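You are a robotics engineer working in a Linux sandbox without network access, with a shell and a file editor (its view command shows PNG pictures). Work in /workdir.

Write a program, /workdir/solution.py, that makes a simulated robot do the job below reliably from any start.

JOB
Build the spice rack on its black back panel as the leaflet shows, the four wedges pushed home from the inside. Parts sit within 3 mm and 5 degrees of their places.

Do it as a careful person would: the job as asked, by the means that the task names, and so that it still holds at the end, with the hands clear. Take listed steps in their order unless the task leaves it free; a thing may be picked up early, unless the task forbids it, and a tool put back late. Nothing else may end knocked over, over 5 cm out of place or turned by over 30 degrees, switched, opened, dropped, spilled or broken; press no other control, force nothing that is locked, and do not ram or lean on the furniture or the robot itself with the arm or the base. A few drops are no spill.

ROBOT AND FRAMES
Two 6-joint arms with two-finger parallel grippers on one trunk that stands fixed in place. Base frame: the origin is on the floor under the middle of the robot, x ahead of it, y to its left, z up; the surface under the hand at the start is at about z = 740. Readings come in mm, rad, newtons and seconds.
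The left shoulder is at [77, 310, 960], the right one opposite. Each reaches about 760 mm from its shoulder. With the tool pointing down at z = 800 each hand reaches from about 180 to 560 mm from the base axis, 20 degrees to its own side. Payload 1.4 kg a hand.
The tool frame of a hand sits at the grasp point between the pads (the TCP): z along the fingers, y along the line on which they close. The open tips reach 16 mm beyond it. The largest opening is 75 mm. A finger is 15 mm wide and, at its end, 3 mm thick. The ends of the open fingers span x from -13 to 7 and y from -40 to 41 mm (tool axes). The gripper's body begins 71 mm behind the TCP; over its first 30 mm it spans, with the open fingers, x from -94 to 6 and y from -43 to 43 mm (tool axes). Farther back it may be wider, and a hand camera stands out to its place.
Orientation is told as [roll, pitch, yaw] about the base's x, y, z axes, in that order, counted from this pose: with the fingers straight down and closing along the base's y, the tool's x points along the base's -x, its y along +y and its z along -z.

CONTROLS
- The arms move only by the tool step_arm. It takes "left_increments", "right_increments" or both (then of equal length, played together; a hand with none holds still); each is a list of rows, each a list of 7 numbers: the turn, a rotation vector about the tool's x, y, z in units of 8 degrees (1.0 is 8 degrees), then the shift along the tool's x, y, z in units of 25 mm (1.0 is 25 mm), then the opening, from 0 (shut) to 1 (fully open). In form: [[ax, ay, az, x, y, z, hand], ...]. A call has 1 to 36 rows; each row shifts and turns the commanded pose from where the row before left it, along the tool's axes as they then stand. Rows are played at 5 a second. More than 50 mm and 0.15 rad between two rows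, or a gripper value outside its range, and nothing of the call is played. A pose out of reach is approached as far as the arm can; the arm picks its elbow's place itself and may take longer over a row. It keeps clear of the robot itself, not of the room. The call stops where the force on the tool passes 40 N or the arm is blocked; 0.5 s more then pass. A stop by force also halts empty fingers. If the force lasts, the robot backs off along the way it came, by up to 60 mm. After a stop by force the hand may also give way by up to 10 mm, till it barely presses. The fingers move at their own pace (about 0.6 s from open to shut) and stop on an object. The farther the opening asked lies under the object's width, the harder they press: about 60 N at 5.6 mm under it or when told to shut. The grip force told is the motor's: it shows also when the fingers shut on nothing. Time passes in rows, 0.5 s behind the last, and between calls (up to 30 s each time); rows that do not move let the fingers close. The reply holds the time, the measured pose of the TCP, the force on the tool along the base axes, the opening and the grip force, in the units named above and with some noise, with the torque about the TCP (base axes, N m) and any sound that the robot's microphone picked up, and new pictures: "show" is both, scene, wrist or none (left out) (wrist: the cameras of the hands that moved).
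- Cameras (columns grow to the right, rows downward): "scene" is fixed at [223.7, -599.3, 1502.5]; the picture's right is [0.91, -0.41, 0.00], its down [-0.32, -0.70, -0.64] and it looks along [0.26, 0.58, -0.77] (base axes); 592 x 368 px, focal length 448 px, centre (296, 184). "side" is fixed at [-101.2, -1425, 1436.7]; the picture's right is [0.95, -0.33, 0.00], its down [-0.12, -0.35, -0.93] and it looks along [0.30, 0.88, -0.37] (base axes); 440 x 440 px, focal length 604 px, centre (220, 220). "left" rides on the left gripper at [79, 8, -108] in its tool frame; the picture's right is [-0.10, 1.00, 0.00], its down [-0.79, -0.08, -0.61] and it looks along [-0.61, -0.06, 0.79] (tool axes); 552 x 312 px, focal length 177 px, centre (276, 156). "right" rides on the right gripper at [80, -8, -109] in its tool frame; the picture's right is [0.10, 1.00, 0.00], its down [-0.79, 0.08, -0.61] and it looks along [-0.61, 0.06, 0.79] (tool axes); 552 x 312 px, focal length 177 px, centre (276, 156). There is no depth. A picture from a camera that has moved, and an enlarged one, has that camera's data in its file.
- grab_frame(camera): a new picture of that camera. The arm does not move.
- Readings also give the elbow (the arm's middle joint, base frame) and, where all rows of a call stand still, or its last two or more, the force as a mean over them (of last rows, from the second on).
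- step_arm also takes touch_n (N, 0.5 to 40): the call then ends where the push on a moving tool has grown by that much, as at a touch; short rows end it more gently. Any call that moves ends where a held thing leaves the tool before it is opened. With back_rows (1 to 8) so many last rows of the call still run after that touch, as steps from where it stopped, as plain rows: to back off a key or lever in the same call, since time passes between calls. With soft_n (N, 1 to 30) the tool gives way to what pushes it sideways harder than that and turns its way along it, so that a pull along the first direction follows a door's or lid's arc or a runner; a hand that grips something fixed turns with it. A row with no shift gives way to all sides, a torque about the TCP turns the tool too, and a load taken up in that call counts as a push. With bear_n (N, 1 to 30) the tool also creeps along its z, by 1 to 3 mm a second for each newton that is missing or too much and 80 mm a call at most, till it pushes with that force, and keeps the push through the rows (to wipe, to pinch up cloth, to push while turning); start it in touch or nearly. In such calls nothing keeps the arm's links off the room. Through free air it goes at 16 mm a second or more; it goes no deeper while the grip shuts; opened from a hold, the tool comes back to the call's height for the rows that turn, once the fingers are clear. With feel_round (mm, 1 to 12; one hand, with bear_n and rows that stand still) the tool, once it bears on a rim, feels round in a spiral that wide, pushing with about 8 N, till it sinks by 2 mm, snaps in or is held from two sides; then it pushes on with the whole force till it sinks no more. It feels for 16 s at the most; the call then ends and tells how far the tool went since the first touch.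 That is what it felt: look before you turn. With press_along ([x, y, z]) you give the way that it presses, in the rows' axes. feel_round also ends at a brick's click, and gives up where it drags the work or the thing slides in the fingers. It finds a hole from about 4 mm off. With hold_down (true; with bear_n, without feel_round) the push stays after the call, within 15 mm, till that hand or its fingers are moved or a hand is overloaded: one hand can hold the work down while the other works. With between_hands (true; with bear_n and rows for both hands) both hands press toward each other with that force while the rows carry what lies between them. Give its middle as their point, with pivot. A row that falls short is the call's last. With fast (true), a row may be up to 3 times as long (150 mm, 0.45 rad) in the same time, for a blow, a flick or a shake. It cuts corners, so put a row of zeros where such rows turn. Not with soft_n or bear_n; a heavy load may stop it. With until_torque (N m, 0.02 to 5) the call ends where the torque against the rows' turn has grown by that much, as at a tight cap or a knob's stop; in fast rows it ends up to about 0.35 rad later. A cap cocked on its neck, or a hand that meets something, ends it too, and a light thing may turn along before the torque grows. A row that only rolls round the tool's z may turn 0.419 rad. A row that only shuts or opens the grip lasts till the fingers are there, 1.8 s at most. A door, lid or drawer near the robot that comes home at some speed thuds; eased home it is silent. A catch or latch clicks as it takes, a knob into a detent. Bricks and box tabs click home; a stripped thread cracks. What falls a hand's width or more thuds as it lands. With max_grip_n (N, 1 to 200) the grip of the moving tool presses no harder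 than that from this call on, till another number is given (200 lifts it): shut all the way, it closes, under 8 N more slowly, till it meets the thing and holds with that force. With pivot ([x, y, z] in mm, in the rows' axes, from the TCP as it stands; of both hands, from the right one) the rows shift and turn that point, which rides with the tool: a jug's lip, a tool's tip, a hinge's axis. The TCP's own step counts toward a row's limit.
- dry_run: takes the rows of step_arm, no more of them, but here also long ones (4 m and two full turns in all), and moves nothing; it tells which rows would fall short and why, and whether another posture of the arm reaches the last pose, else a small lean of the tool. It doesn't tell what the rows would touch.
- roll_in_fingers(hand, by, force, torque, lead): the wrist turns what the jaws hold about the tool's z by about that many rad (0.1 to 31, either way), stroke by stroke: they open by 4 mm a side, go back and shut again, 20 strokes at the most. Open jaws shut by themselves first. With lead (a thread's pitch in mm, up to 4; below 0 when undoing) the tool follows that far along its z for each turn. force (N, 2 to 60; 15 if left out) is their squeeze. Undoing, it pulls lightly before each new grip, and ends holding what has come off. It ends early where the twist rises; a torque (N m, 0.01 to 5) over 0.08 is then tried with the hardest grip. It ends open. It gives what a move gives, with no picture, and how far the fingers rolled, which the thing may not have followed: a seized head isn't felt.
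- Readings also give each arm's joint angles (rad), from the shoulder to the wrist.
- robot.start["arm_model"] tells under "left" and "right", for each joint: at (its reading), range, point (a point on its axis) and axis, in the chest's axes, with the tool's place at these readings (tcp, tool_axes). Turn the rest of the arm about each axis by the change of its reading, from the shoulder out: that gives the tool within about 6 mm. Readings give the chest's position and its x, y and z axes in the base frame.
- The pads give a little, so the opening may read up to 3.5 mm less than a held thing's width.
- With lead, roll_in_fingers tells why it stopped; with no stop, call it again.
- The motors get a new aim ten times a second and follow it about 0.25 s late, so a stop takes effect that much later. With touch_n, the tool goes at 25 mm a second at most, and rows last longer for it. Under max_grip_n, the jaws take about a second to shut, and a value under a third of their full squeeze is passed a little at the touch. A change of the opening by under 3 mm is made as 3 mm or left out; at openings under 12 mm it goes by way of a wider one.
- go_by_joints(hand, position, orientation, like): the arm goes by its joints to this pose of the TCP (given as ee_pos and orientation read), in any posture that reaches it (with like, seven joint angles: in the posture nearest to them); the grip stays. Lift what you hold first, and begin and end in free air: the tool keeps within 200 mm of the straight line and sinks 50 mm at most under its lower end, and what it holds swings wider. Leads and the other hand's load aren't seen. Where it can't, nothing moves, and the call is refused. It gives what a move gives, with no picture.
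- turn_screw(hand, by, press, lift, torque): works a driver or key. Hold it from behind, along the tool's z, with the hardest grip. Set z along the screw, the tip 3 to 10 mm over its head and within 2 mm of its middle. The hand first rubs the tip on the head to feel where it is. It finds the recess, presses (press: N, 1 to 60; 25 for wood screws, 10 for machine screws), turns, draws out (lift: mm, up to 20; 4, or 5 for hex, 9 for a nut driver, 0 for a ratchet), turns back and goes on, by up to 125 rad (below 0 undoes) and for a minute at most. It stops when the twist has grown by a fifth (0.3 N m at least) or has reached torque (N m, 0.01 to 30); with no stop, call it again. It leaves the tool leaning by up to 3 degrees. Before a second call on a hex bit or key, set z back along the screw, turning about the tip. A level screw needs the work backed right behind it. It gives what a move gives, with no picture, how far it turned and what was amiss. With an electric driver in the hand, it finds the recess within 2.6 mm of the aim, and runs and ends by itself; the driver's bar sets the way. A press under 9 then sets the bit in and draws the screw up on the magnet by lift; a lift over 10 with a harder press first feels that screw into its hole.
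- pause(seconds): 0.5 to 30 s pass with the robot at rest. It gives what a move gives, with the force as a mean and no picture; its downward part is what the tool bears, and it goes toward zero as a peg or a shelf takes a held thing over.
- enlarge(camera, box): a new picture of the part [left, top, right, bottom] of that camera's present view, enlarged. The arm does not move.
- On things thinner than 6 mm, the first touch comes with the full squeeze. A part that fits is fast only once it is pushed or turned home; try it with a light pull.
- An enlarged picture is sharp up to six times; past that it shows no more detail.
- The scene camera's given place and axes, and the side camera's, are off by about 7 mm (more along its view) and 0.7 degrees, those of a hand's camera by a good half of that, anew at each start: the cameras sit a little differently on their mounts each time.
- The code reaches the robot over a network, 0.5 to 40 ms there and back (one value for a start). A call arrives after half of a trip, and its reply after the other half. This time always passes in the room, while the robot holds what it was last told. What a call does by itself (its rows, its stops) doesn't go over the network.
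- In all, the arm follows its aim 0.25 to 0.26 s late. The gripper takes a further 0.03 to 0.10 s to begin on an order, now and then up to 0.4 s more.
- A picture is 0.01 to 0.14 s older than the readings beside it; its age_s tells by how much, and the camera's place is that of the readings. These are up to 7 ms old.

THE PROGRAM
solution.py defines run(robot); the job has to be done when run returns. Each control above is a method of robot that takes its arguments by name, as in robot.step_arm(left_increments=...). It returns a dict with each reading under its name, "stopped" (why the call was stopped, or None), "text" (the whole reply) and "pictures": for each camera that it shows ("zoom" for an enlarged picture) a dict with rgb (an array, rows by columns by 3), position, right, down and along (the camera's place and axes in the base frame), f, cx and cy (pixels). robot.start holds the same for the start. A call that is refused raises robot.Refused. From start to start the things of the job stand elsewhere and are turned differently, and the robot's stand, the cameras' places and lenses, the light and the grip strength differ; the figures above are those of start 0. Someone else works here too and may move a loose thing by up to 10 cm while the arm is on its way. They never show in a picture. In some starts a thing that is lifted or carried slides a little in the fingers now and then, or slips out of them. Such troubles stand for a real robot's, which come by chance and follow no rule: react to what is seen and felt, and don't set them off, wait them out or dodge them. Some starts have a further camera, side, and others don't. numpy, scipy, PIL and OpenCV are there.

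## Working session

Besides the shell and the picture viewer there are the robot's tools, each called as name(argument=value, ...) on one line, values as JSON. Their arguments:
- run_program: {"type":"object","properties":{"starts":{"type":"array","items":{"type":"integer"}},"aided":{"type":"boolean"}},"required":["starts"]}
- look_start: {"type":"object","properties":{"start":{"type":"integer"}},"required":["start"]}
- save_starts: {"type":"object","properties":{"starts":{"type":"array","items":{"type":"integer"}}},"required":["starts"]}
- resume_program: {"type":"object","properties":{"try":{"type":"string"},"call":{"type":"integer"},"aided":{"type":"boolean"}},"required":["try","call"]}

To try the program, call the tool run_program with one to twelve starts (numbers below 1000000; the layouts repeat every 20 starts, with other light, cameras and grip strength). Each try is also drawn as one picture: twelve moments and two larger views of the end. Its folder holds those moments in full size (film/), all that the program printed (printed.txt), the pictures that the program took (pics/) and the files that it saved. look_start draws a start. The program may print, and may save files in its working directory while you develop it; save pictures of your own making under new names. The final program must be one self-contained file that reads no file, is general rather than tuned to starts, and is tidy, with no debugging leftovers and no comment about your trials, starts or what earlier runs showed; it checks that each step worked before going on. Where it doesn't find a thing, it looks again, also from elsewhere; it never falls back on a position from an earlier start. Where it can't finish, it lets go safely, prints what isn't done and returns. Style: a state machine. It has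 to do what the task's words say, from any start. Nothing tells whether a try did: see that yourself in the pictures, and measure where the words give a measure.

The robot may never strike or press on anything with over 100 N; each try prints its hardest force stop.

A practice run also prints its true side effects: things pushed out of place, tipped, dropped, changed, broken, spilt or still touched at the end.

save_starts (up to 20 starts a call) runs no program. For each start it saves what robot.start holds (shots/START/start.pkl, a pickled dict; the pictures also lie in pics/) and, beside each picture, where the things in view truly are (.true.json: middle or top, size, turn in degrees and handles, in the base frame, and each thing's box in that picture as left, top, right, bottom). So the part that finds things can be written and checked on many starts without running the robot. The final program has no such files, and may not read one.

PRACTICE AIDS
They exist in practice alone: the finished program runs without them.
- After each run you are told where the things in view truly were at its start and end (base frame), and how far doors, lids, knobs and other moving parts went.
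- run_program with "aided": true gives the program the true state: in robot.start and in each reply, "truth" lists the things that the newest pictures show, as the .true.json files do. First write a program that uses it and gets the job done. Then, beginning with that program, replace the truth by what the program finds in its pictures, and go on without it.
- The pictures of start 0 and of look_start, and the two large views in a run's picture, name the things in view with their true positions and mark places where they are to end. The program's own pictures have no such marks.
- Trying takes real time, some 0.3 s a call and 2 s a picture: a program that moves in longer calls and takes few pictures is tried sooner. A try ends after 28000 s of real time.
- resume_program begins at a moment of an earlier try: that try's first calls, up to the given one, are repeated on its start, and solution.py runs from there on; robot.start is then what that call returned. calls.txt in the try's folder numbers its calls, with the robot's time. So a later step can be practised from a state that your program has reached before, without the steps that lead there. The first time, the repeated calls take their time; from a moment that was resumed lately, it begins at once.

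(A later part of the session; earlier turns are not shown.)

```bash
cd /workdir; mkdir -p v; python3 -c "
import pickle,numpy as np
from PIL import Image
ims=[pickle.load(open(f'shots/{s}/start.pkl','rb'))['pictures']['scene']['rgb'] for s in range(20)]
print([i.shape for i in ims])
for k in range(0,20,9):
    W=Image.new('RGB',(592*3,368*3))
    for j,i in enumerate(ims[k:k+9]):
        W.paste(Image.fromarray(i),((j%3)*592,(j//3)*368))
    W.save(f'v/scenes{k}.png')
for s in range(20):
    d=pickle.load(open(f'shots/{s}/start.pkl','rb'))
    p=d['pictures']
    print(s,list(p),p['scene']['position'],p['scene']['along'],p['scene']['f'],p['left']['f'],p['right']['f'],p['left']['rgb'].shape,d['left_ee_pos'],d['right_ee_pos'])
"
```

```text
[(368, 592, 3), (368, 592, 3), (368, 592, 3), (368, 592, 3), (368, 592, 3), (368, 592, 3), (368, 592, 3), (368, 592, 3), (368, 592, 3), (368, 592, 3), (368, 592, 3), (368, 592, 3), (368, 592, 3), (368, 592, 3), (368, 592, 3), (368, 592, 3), (368, 592, 3), (368, 592, 3), (368, 592, 3), (368, 592, 3)]
0 ['scene', 'right', 'left', 'side'] [ 223.7 -599.3 1502.5] [ 0.2615  0.5816 -0.7703] 447.5 176.7 176.7 (312, 552, 3) [271.1, 450.9, 997.2] [305.4, -134.9, 985.5]
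1 ['scene', 'right', 'left', 'side'] [ 603.1  387.4 1645.6] [-0.2472 -0.4601 -0.8528] 355.1 176.7 176.7 (312, 552, 3) [265.8, 61.9, 1013.0] [329.6, -217.8, 983.2]
2 ['scene', 'right', 'left', 'side'] [ -72.9 -429.1 1638.8] [ 0.3928  0.3848 -0.8352] 371.8 176.7 176.7 (312, 552, 3) [271.0, 451.8, 956.2] [307.5, -129.4, 957.4]
3 ['scene', 'right', 'left', 'side'] [ 640.5  820.5 1877.1] [-0.207  -0.5624 -0.8006] 505.5 176.7 176.7 (312, 552, 3) [252.5, 467.1, 1022.8] [319.5, -102.1, 956.5]
4 ['scene', 'right', 'left', 'side'] [ 162.4  543.1 1647.2] [ 0.2924 -0.5125 -0.8074] 505.5 176.7 176.7 (312, 552, 3) [242.0, 482.3, 992.8] [276.1, -437.7, 955.9]
5 ['scene', 'right', 'left', 'side'] [ 789.5 -541.6 1605.4] [-0.331   0.5186 -0.7883] 451.7 176.7 176.7 (312, 552, 3) [350.4, 181.7, 957.5] [308.1, -129.7, 957.5]
6 ['scene', 'right', 'left', 'side'] [ 700.6 -677.8 1454. ] [-0.3387  0.6142 -0.7128] 385.0 176.7 176.7 (312, 552, 3) [356.4, 170.5, 956.7] [305.2, -134.8, 956.3]
7 ['scene', 'right', 'left', 'side'] [ 342.1  664.8 1589.8] [ 0.1489 -0.6496 -0.7456] 386.5 176.7 176.7 (312, 552, 3) [258.9, 465.0, 955.4] [317.4, -107.2, 956.2]
8 ['scene', 'right', 'left', 'side'] [  68.3  944.1 1706.4] [ 0.3297 -0.6627 -0.6724] 505.5 176.7 176.7 (312, 552, 3) [311.9, 118.1, 956.5] [311.3, -120.7, 1000.1]
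9 ['scene', 'right', 'left', 'side'] [ 321.9  451.3 1644.3] [ 0.1821 -0.4936 -0.8504] 326.8 176.7 176.7 (312, 552, 3) [311.6, 120.6, 956.5] [248.4, -477.9, 1003.8]
10 ['scene', 'right', 'left', 'side'] [ 586.2  445.5 1630.2] [-0.2645 -0.4743 -0.8397] 355.4 176.7 176.7 (312, 552, 3) [307.4, 129.9, 956.3] [292.7, -160.0, 984.6]
11 ['scene', 'right', 'left', 'side'] [ 711.3  640.5 1886.6] [-0.2529 -0.5454 -0.7991] 505.5 176.7 176.7 (312, 552, 3) [259.9, 83.8, 1006.9] [339.9, -200.4, 956.2]
12 ['scene', 'right', 'left', 'side'] [ 623.  1023.4 1534.4] [-0.2005 -0.7878 -0.5824] 505.5 176.7 176.7 (312, 552, 3) [320.1, 93.8, 956.6] [306.6, -132.0, 985.0]
13 ['scene', 'right', 'left', 'side'] [   4.3 -650.2 1930.3] [ 0.2763  0.4894 -0.8272] 505.5 176.7 176.7 (312, 552, 3) [328.5, 522.8, 955.6] [305.2, -135.3, 956.5]
14 ['scene', 'right', 'left', 'side'] [ 665.4 -999.8 1593.9] [-0.2119  0.7579 -0.617 ] 505.5 176.7 176.7 (312, 552, 3) [257.6, 467.7, 1014.6] [312.2, -117.1, 956.7]
15 ['scene', 'right', 'left', 'side'] [  46.3 -999.2 1719.4] [ 0.2341  0.7201 -0.6531] 505.5 176.7 176.7 (312, 552, 3) [352.8, 176.6, 957.4] [314.6, -113.0, 957.3]
16 ['scene', 'right', 'left', 'side'] [  -11.5 -1315.   1877.4] [ 0.2268  0.7561 -0.6139] 505.5 176.7 176.7 (312, 552, 3) [265.4, 63.1, 986.8] [307.1, -130.3, 956.3]
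17 ['scene', 'right', 'left', 'side'] [ 559.1  644.7 1482.8] [-0.1938 -0.6968 -0.6906] 372.1 176.7 176.7 (312, 552, 3) [325.2, 75.4, 956.8] [337.6, -203.5, 979.9]
18 ['scene', 'right', 'left', 'side'] [ 780.9  669.6 1368.7] [-0.4466 -0.6922 -0.5669] 432.4 176.7 176.7 (312, 552, 3) [285.7, 422.5, 955.5] [311.4, -242.6, 1017.0]
19 ['scene', 'right', 'left', 'side'] [ 166.3 -745.2 1328.6] [ 0.3326  0.7587 -0.5602] 461.4 176.7 176.7 (312, 552, 3) [306.9, 131.6, 1003.6] [310.1, -124.2, 988.6]
```

View /workdir/v/scenes0.png

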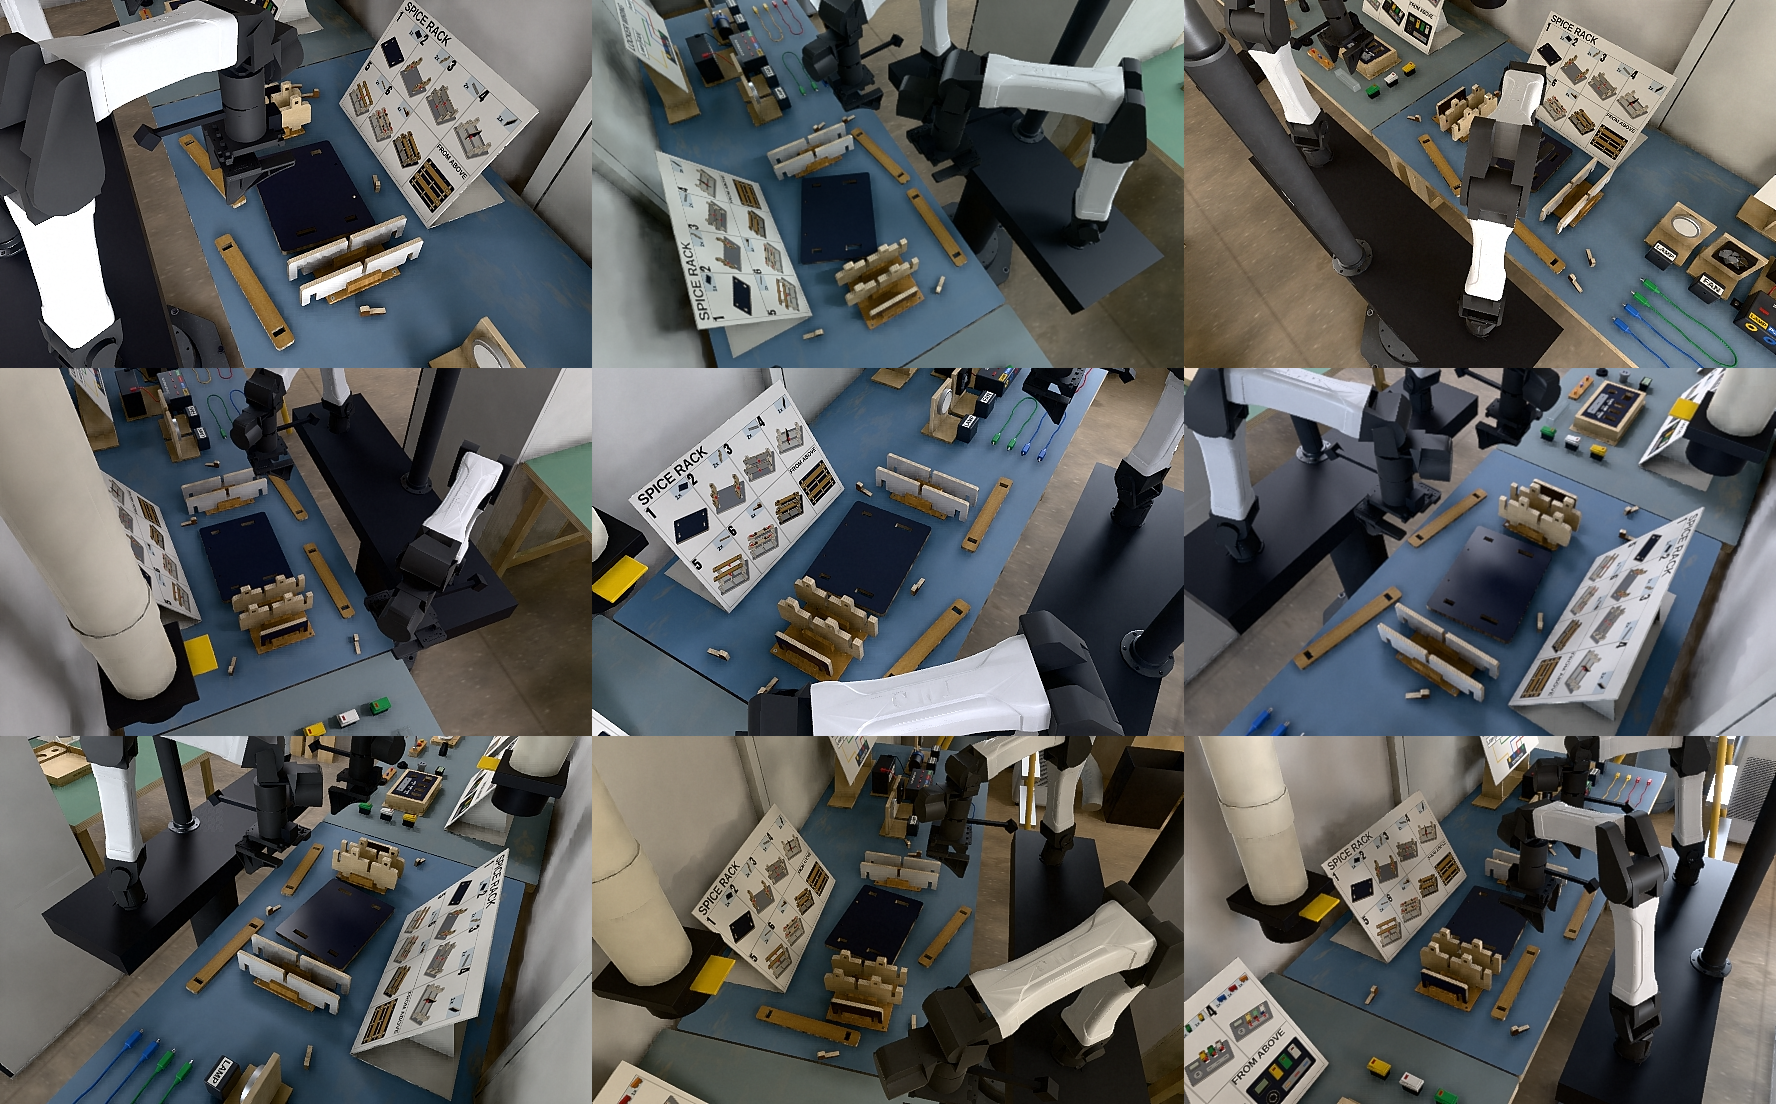

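View /workdir/v/scenes9.png

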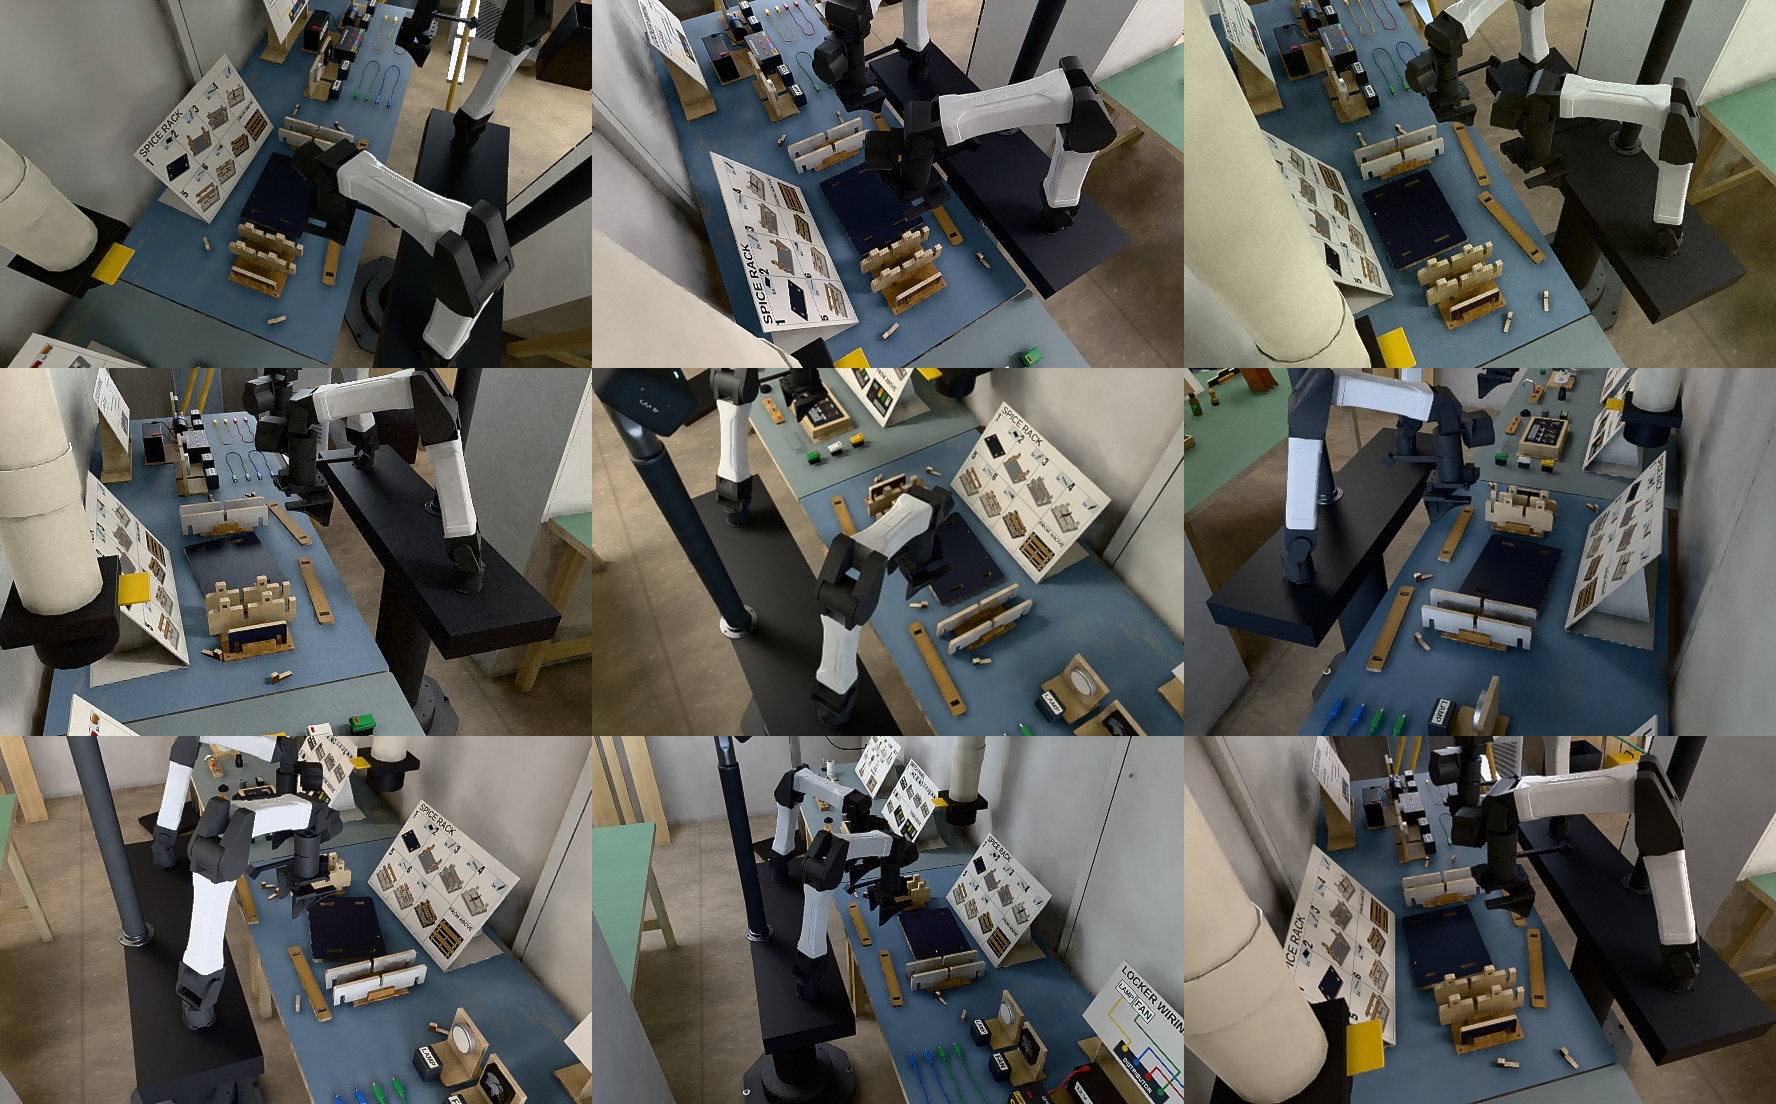

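```bash
cd /workdir; cat > solution.py <<'E'
import numpy as np
from PIL import Image
def run(robot):
    n=0
    for box in ([20,0,260,250],[30,40,130,150],[80,60,180,160],[130,20,230,120],[70,140,170,240],[130,100,230,200],[165,60,265,160],[170,190,300,330],[270,70,400,170],[200,120,350,260],[90,265,150,305]):
        r=robot.enlarge(camera='scene',box=box)
        p=r['pictures']['zoom']
        print(box,p['rgb'].shape,{k:v for k,v in p.items() if k!='rgb'},r['text'])
        n+=1
E
```

```text
(no output)
```

run_program(starts=[4], aided=true)

```text
start 4: the program ran to its end; ended at 0 s after 11 calls; force stops 0; side effects: none; picture: runs/002_start4/film.png
truly, at the start (base frame, mm): spice rack back middle [526.0, -18.0, 746.0], turned -86.0 degrees; birch side panel middle [500.0, 210.0, 795.0], turned 0.0 degrees; white shelf strip middle [500.0, -215.0, 776.0], turned 0.0 degrees; oak guard rail middle [312.0, 116.0, 744.0], turned -102.0 degrees; walnut wedge middle [659.0, 339.0, 751.0], turned 7.0 degrees; walnut wedge middle [530.0, 345.0, 751.0], turned -93.0 degrees; birch side panel middle [500.0, 155.0, 795.0], turned 0.0 degrees; white shelf strip middle [500.0, -270.0, 776.0], turned 0.0 degrees; oak guard rail middle [341.0, -267.0, 744.0], turned 91.0 degrees; walnut wedge middle [391.0, 4.0, 751.0], turned -93.0 degrees; walnut wedge middle [639.0, -181.0, 751.0], turned 172.0 degrees; black divider middle [500.0, 265.0, 776.0], turned 0.0 degrees; blue plug middle [297.0, -521.0, 747.0], turned 0.0 degrees; blue plug middle [342.0, -521.0, 747.0], turned 0.0 degrees; green plug middle [382.0, -521.0, 747.0], turned 0.0 degrees; green rocker switch middle [360.0, 510.0, 760.0], turned -90.0 degrees
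truly, at the end (base frame, mm): spice rack back middle [526.0, -18.0, 746.0], turned -86.0 degrees; birch side panel middle [500.0, 210.0, 795.0], turned 0.0 degrees; white shelf strip middle [500.0, -215.0, 776.0], turned 0.0 degrees; oak guard rail middle [312.0, 116.0, 744.0], turned -102.0 degrees; walnut wedge middle [659.0, 339.0, 751.0], turned 7.0 degrees; walnut wedge middle [530.0, 345.0, 751.0], turned -93.0 degrees; birch side panel middle [500.0, 155.0, 795.0], turned 0.0 degrees; white shelf strip middle [500.0, -270.0, 776.0], turned 0.0 degrees; oak guard rail middle [341.0, -267.0, 744.0], turned 91.0 degrees; walnut wedge middle [391.0, 4.0, 751.0], turned -93.0 degrees; walnut wedge middle [639.0, -181.0, 751.0], turned 172.0 degrees; black divider middle [500.0, 265.0, 776.0], turned 0.0 degrees; blue plug middle [297.0, -521.0, 747.0], turned 0.0 degrees; blue plug middle [342.0, -521.0, 747.0], turned 0.0 degrees; green plug middle [382.0, -521.0, 747.0], turned 0.0 degrees; green rocker switch middle [360.0, 510.0, 760.0], turned -90.0 degrees
 592, 3) {'position': array([ 162.4,  543.1, 1647.2]), 'right': array([-0.8686, -0.4956,  0.    ]), 'down': array([-0.4001,  0.7013, -0.59  ]), 'along': array([ 0.2924, -0.5125, -0.8074]), 'f': 1860.4, 'cx': 722.9, 'cy': 603.5, 'age_s': 0.038} 3.68 times; it has an f, cx and cy of its own
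[70, 140, 170, 240] (368, 592, 3) {'position': array([ 162.4,  543.1, 1647.2]), 'right': array([-0.8686, -0.4956,  0.    ]), 'down': array([-0.4001,  0.7013, -0.59  ]), 'along': array([ 0.2924, -0.5125, -0.8074]), 'f': 1860.4, 'cx': 943.7, 'cy': 161.9, 'age_s': 0.045} 3.68 times; it has an f, cx and cy of its own
[130, 100, 230, 200] (368, 592, 3) {'position': array([ 162.4,  543.1, 1647.2]), 'right': array([-0.8686, -0.4956,  0.    ]), 'down': array([-0.4001,  0.7013, -0.59  ]), 'along': array([ 0.2924, -0.5125, -0.8074]), 'f': 1860.4, 'cx': 722.9, 'cy': 309.1, 'age_s': 0.032} 3.68 times; it has an f, cx and cy of its own
[165, 60, 265, 160] (368, 592, 3) {'position': array([ 162.4,  543.1, 1647.2]), 'right': array([-0.8686, -0.4956,  0.    ]), 'down': array([-0.4001,  0.7013, -0.59  ]), 'along': array([ 0.2924, -0.5125, -0.8074]), 'f': 1860.4, 'cx': 594.1, 'cy': 456.3, 'age_s': 0.038} 3.68 times; it has an f, cx and cy of its own
[170, 190, 300, 330] (368, 592, 3) {'position': array([ 162.4,  543.1, 1647.2]), 'right': array([-0.8686, -0.4956,  0.    ]), 'down': array([-0.4001,  0.7013, -0.59  ]), 'along': array([ 0.2924, -0.5125, -0.8074]), 'f': 1328.8, 'cx': 456.3, 'cy': -15.8, 'age_s': 0.035} 2.63 times; it has an f, cx and cy of its own
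[270, 70, 400, 170] (368, 592, 3) {'position': array([ 162.4,  543.1, 1647.2]), 'right': array([-0.8686, -0.4956,  0.    ]), 'down': array([-0.4001,  0.7013, -0.59  ]), 'along': array([ 0.2924, -0.5125, -0.8074]), 'f': 1860.4, 'cx': 152.5, 'cy': 419.5, 'age_s': 0.042} 3.68 times; it has an f, cx and cy of its own
[200, 120, 350, 260] (368, 592, 3) {'position': array([ 162.4,  543.1, 1647.2]), 'right': array([-0.8686, -0.4956,  0.    ]), 'down': array([-0.4001,  0.7013, -0.59  ]), 'along': array([ 0.2924, -0.5125, -0.8074]), 'f': 1328.8, 'cx': 351.2, 'cy': 168.2, 'age_s': 0.039} 2.63 times; it has an f, cx and cy of its own
[90, 265, 150, 305] (368, 592, 3) {'position': array([ 162.4,  543.1, 1647.2]), 'right': array([-0.8686, -0.4956,  0.    ]), 'down': array([-0.4001,  0.7013, -0.59  ]), 'along': array([ 0.2924, -0.5125, -0.8074]), 'f': 4650.9, 'cx': 1915.2, 'cy': -745.2, 'age_s': 0.046} 9.20 times; it has an f, cx and cy of its own
```

```bash
cd /workdir; ls runs/002_start4 runs/002_start4/*/; cat runs/002_start4/calls.txt; python3 -c "
from PIL import Image
import glob
fs=sorted(glob.glob('runs/002_start4/pics/*zoom*.png'))
W=Image.new('RGB',(592*3,368*4))
for j,f in enumerate(fs):
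    W.paste(Image.open(f),((j%3)*592,(j//3)*368))
W.save('v/z.png')
"
```

```text
runs/002_start4:
calls.txt
film
film.png
pics
printed.txt
solution.py

runs/002_start4/film/:
00_0s.png
01_0s.png
02_0s.png
03_0s.png
04_0s.png
05_0s.png
06_0s.png
07_0s.png
08_0s.png
09_0s.png
10_0s.png
11_0s.png

runs/002_start4/pics/:
000_left.json
000_left.png
000_right.json
000_right.png
000_scene.json
000_scene.png
000_side.json
000_side.png
001_zoom.json
001_zoom.png
002_zoom.json
002_zoom.png
003_zoom.json
003_zoom.png
004_zoom.json
004_zoom.png
005_zoom.json
005_zoom.png
006_zoom.json
006_zoom.png
007_zoom.json
007_zoom.png
008_zoom.json
008_zoom.png
009_zoom.json
009_zoom.png
010_zoom.json
010_zoom.png
011_zoom.json
011_zoom.png
1 0.0 s enlarge
2 0.1 s enlarge
3 0.1 s enlarge
4 0.1 s enlarge
5 0.2 s enlarge
6 0.2 s enlarge
7 0.2 s enlarge
8 0.3 s enlarge
9 0.3 s enlarge
10 0.3 s enlarge
11 0.4 s enlarge
```

View /workdir/v/z.png

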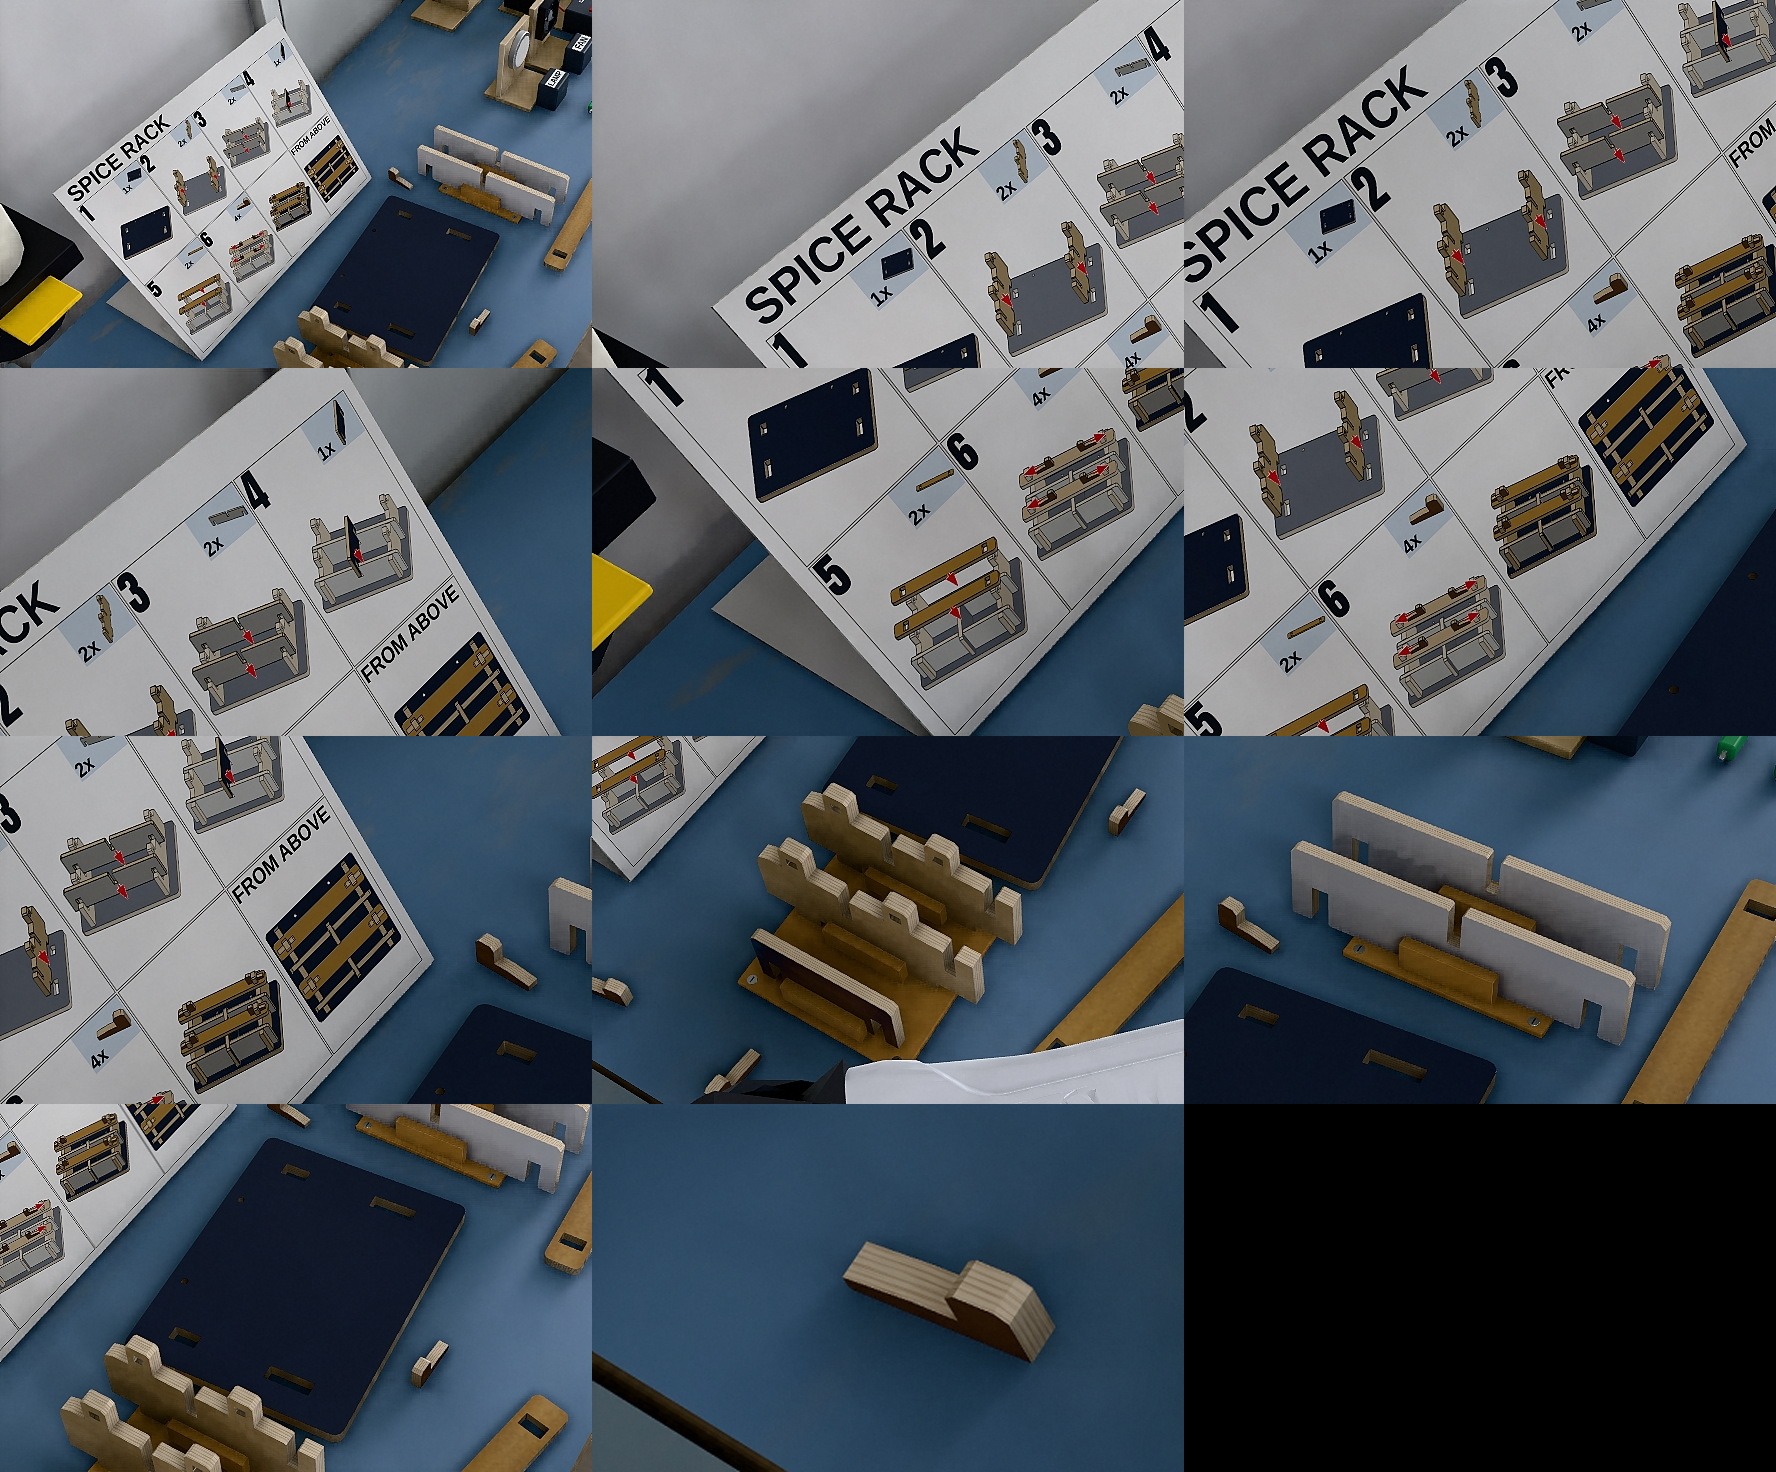

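View /workdir/runs/002_start4/film.png

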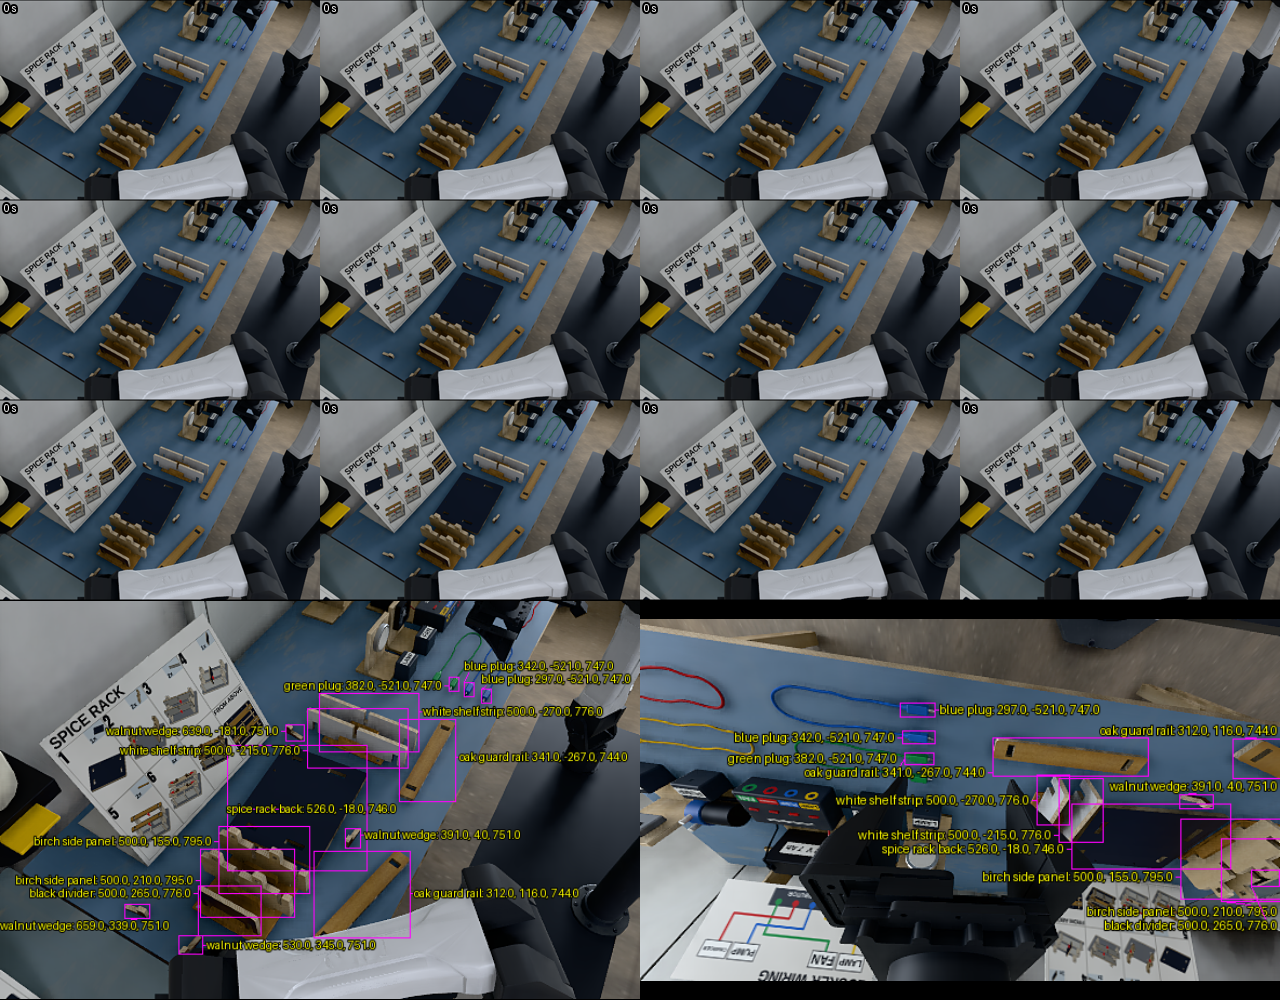

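```bash
cd /workdir; cat > lib0.py <<'E'
import numpy as np, pickle, time
from scipy.spatial.transform import Rotation as Rot
R0=np.diag([-1.,1,-1])
def ori2R(o): return Rot.from_euler('xyz',o).as_matrix()@R0
def R2ori(R): return Rot.from_matrix(R@R0.T).as_euler('xyz')
def Rz(d): return Rot.from_euler('z',d,degrees=True).as_matrix()
def Ry(d): return Rot.from_euler('y',d,degrees=True).as_matrix()
def Rx(d): return Rot.from_euler('x',d,degrees=True).as_matrix()
class Arm:
    def __init__(s,robot,h):
        s.r=robot;s.h=h;s.last=robot.start
        s.p=np.array(robot.start[h+'_ee_pos']);s.R=ori2R(robot.start[h+'_orientation']);s.g=1.0
    def meas(s): return np.array(s.last[s.h+'_ee_pos']),ori2R(s.last[s.h+'_orientation'])
    def rows(s,p,R,g=None,step=30,astep=0.12):
        if g is None:g=s.g
        rv=Rot.from_matrix(s.R.T@R).as_rotvec();d=np.array(p)-s.p
        n=int(max(1,np.ceil(np.linalg.norm(d)/step),np.ceil(np.linalg.norm(rv)/astep)))
        out=[];Rc=s.R
        for i in range(n):
            out.append([*(rv/n/np.radians(8)),*(Rc.T@d/n/25),g])
            Rc=Rc@Rot.from_rotvec(rv/n).as_matrix()
        s.p=np.array(p,float);s.R=R;s.g=g
        return [[float(x) for x in r] for r in out]
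    def go(s,p,R=None,g=None,step=30,hold=0,**k):
        rows=s.rows(p,s.R if R is None else R,g,step)+[[0,0,0,0,0,0,s.g]]*hold
        for i in range(0,len(rows),36):
            s.last=s.r.step_arm(**{s.h+'_increments':rows[i:i+36]},**k)
        return s.last
    def rep(s,tag=''):
        p,R=s.meas()
        print(tag,s.h,'t',s.last['time_s'],'cmd',s.p.round(1),'err',(p-s.p).round(1),np.degrees(Rot.from_matrix(R@s.R.T).as_rotvec()).round(2),'F',s.last[s.h+'_ft_force'],'q',s.last[s.h+'_joint angles'],s.last['stopped'])
E
cat > solution.py <<'E'
import os,sys
print(os.getcwd(),os.listdir('.'),__file__)
sys.path.insert(0,'/workdir')
from lib0 import *
def run(robot):
    t0=time.time()
    A=Arm(robot,'right');L=Arm(robot,'left')
    print(robot.start.keys()); print(robot.start['truth'])
    for i in range(3):
        A.go(A.p);A.rep('zero')
    print(A.last['text'],A.last.keys())
    A.go([480,-215,950],R0);A.rep('a')
    for i in range(2):
        A.go(A.p);A.rep('zero')
    for ax in range(3):
        for d in [1]*8+[-1]*12+[1]*4:
            A.go(A.p+np.eye(3)[ax]*d);A.rep('step%d'%ax)
    print('time',time.time()-t0)
    r=robot.grab_frame(camera='right')
    print('time',time.time()-t0, r.keys())
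    for box in ([0,0,276,156],[276,0,552,156],[184,52,368,156],[230,104,322,156]):
        r=robot.enlarge(camera='right',box=box)
        p=r['pictures']['zoom']
        print(box,p['rgb'].shape,{k:v for k,v in p.items() if k!='rgb'},r['text'],time.time()-t0)
    open('test_save.txt','w').write('x')
E
```

```text
(no output)
```

run_program(starts=[4], aided=true)

```text
start 4: the program ran to its end; ended at 60 s after 83 calls; force stops 0; side effects: none; picture: runs/003_start4/film.png
truly, at the start (base frame, mm): spice rack back middle [526.0, -18.0, 746.0], turned -86.0 degrees; birch side panel middle [500.0, 210.0, 795.0], turned 0.0 degrees; white shelf strip middle [500.0, -215.0, 776.0], turned 0.0 degrees; oak guard rail middle [312.0, 116.0, 744.0], turned -102.0 degrees; walnut wedge middle [659.0, 339.0, 751.0], turned 7.0 degrees; walnut wedge middle [530.0, 345.0, 751.0], turned -93.0 degrees; birch side panel middle [500.0, 155.0, 795.0], turned 0.0 degrees; white shelf strip middle [500.0, -270.0, 776.0], turned 0.0 degrees; oak guard rail middle [341.0, -267.0, 744.0], turned 91.0 degrees; walnut wedge middle [391.0, 4.0, 751.0], turned -93.0 degrees; walnut wedge middle [639.0, -181.0, 751.0], turned 172.0 degrees; black divider middle [500.0, 265.0, 776.0], turned 0.0 degrees; blue plug middle [297.0, -521.0, 747.0], turned 0.0 degrees; blue plug middle [342.0, -521.0, 747.0], turned 0.0 degrees; green plug middle [382.0, -521.0, 747.0], turned 0.0 degrees; green rocker switch middle [360.0, 510.0, 760.0], turned -90.0 degrees
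truly, at the end (base frame, mm): spice rack back middle [526.0, -18.0, 746.0], turned -86.0 degrees; birch side panel middle [500.0, 210.0, 795.0], turned 0.0 degrees; white shelf strip middle [500.0, -215.0, 776.0], turned 0.0 degrees; oak guard rail middle [312.0, 116.0, 744.0], turned -102.0 degrees; walnut wedge middle [659.0, 339.0, 751.0], turned 7.0 degrees; walnut wedge middle [530.0, 345.0, 751.0], turned -93.0 degrees; birch side panel middle [500.0, 155.0, 795.0], turned 0.0 degrees; white shelf strip middle [500.0, -270.0, 776.0], turned 0.0 degrees; oak guard rail middle [341.0, -267.0, 744.0], turned 91.0 degrees; walnut wedge middle [391.0, 4.0, 751.0], turned -93.0 degrees; walnut wedge middle [639.0, -181.0, 751.0], turned 172.0 degrees; black divider middle [500.0, 265.0, 776.0], turned 0.0 degrees; green rocker switch middle [360.0, 510.0, 760.0], turned -90.0 degrees; clear fuse cover middle [335.0, 630.0, 752.0], turned -90.0 degrees; white rocker switch middle [440.0, 510.0, 760.0], turned -90.0 degrees; yellow rocker switch middle [520.0, 510.0, 760.0], turned -90.0 degrees
 480. -215.  948.] err [-8.9 -5.6 -3. ] [ 0.29 -0.46  0.17] F [3.6, -0.1, 1.0] q [0.171, 0.812, 0.0, 0.826, 1.496, 1.567, 0.169] None
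step2 right t 55.9 cmd [ 480. -215.  947.] err [-9.4 -5.7 -4.3] [ 0.29 -0.4   0.17] F [7.0, 2.1, 1.8] q [0.171, 0.806, 0.0, 0.843, 1.484, 1.567, 0.169] None
step2 right t 56.6 cmd [ 480. -215.  946.] err [-9.4 -5.7 -3.4] [ 0.29 -0.4   0.12] F [5.7, 0.7, 1.7] q [0.171, 0.806, 0.0, 0.843, 1.484, 1.567, 0.169] None
step2 right t 57.4 cmd [ 480. -215.  947.] err [-8.8 -5.5 -3.8] [ 0.29 -0.46  0.17] F [-0.5, -0.2, -2.3] q [0.173, 0.808, 0.0, 0.838, 1.485, 1.567, 0.169] None
step2 right t 58.1 cmd [ 480. -215.  948.] err [-7.6 -5.4 -3. ] [ 0.29 -0.8   0.23] F [-1.4, -0.3, -2.6] q [0.171, 0.81, 0.0, 0.826, 1.492, 1.567, 0.169] None
step2 right t 58.8 cmd [ 480. -215.  949.] err [-8.1 -5.2 -3.8] [ 0.29 -0.69  0.23] F [2.4, 0.5, -0.8] q [0.173, 0.81, 0.0, 0.827, 1.492, 1.567, 0.169] None
step2 right t 59.6 cmd [ 480. -215.  950.] err [-8.1 -5.7 -4.7] [ 0.29 -0.69  0.12] F [2.9, 0.3, -0.9] q [0.171, 0.81, 0.0, 0.826, 1.494, 1.567, 0.169] None
time 30.289875507354736
time 30.78192973136902 dict_keys(['stopped', 'text', 'taken', 'truth', 'pictures'])
[0, 0, 276, 156] (312, 552, 3) {'position': array([ 390. , -229. , 1053.9]), 'right': array([-0.0996,  0.995 ,  0.0034]), 'down': array([0.7794, 0.0759, 0.622 ]), 'along': array([ 0.6186,  0.0645, -0.783 ]), 'f': 353.4, 'cx': 552.0, 'cy': 312.0, 'age_s': 0.04} 2.00 times; it has an f, cx and cy of its own 31.21806263923645
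[276, 0, 552, 156] (312, 552, 3) {'position': array([ 390. , -229. , 1053.9]), 'right': array([-0.0996,  0.995 ,  0.0033]), 'down': array([0.7794, 0.0759, 0.622 ]), 'along': array([ 0.6187,  0.0645, -0.783 ]), 'f': 353.4, 'cx': 0.0, 'cy': 312.0, 'age_s': 0.047} 2.00 times; it has an f, cx and cy of its own 31.60386610031128
[184, 52, 368, 156] (312, 552, 3) {'position': array([ 390. , -229. , 1053.9]), 'right': array([-0.0996,  0.995 ,  0.0033]), 'down': array([0.7794, 0.0759, 0.622 ]), 'along': array([ 0.6187,  0.0645, -0.783 ]), 'f': 530.0, 'cx': 276.0, 'cy': 312.0, 'age_s': 0.044} 3.00 times; it has an f, cx and cy of its own 31.96079421043396
[230, 104, 322, 156] (312, 552, 3) {'position': array([ 390. , -229. , 1053.9]), 'right': array([-0.0996,  0.995 ,  0.0033]), 'down': array([0.7794, 0.0759, 0.622 ]), 'along': array([ 0.6187,  0.0645, -0.783 ]), 'f': 1060.1, 'cx': 276.0, 'cy': 312.0, 'age_s': 0.05} 6.00 times; it has an f, cx and cy of its own 32.361932039260864
```

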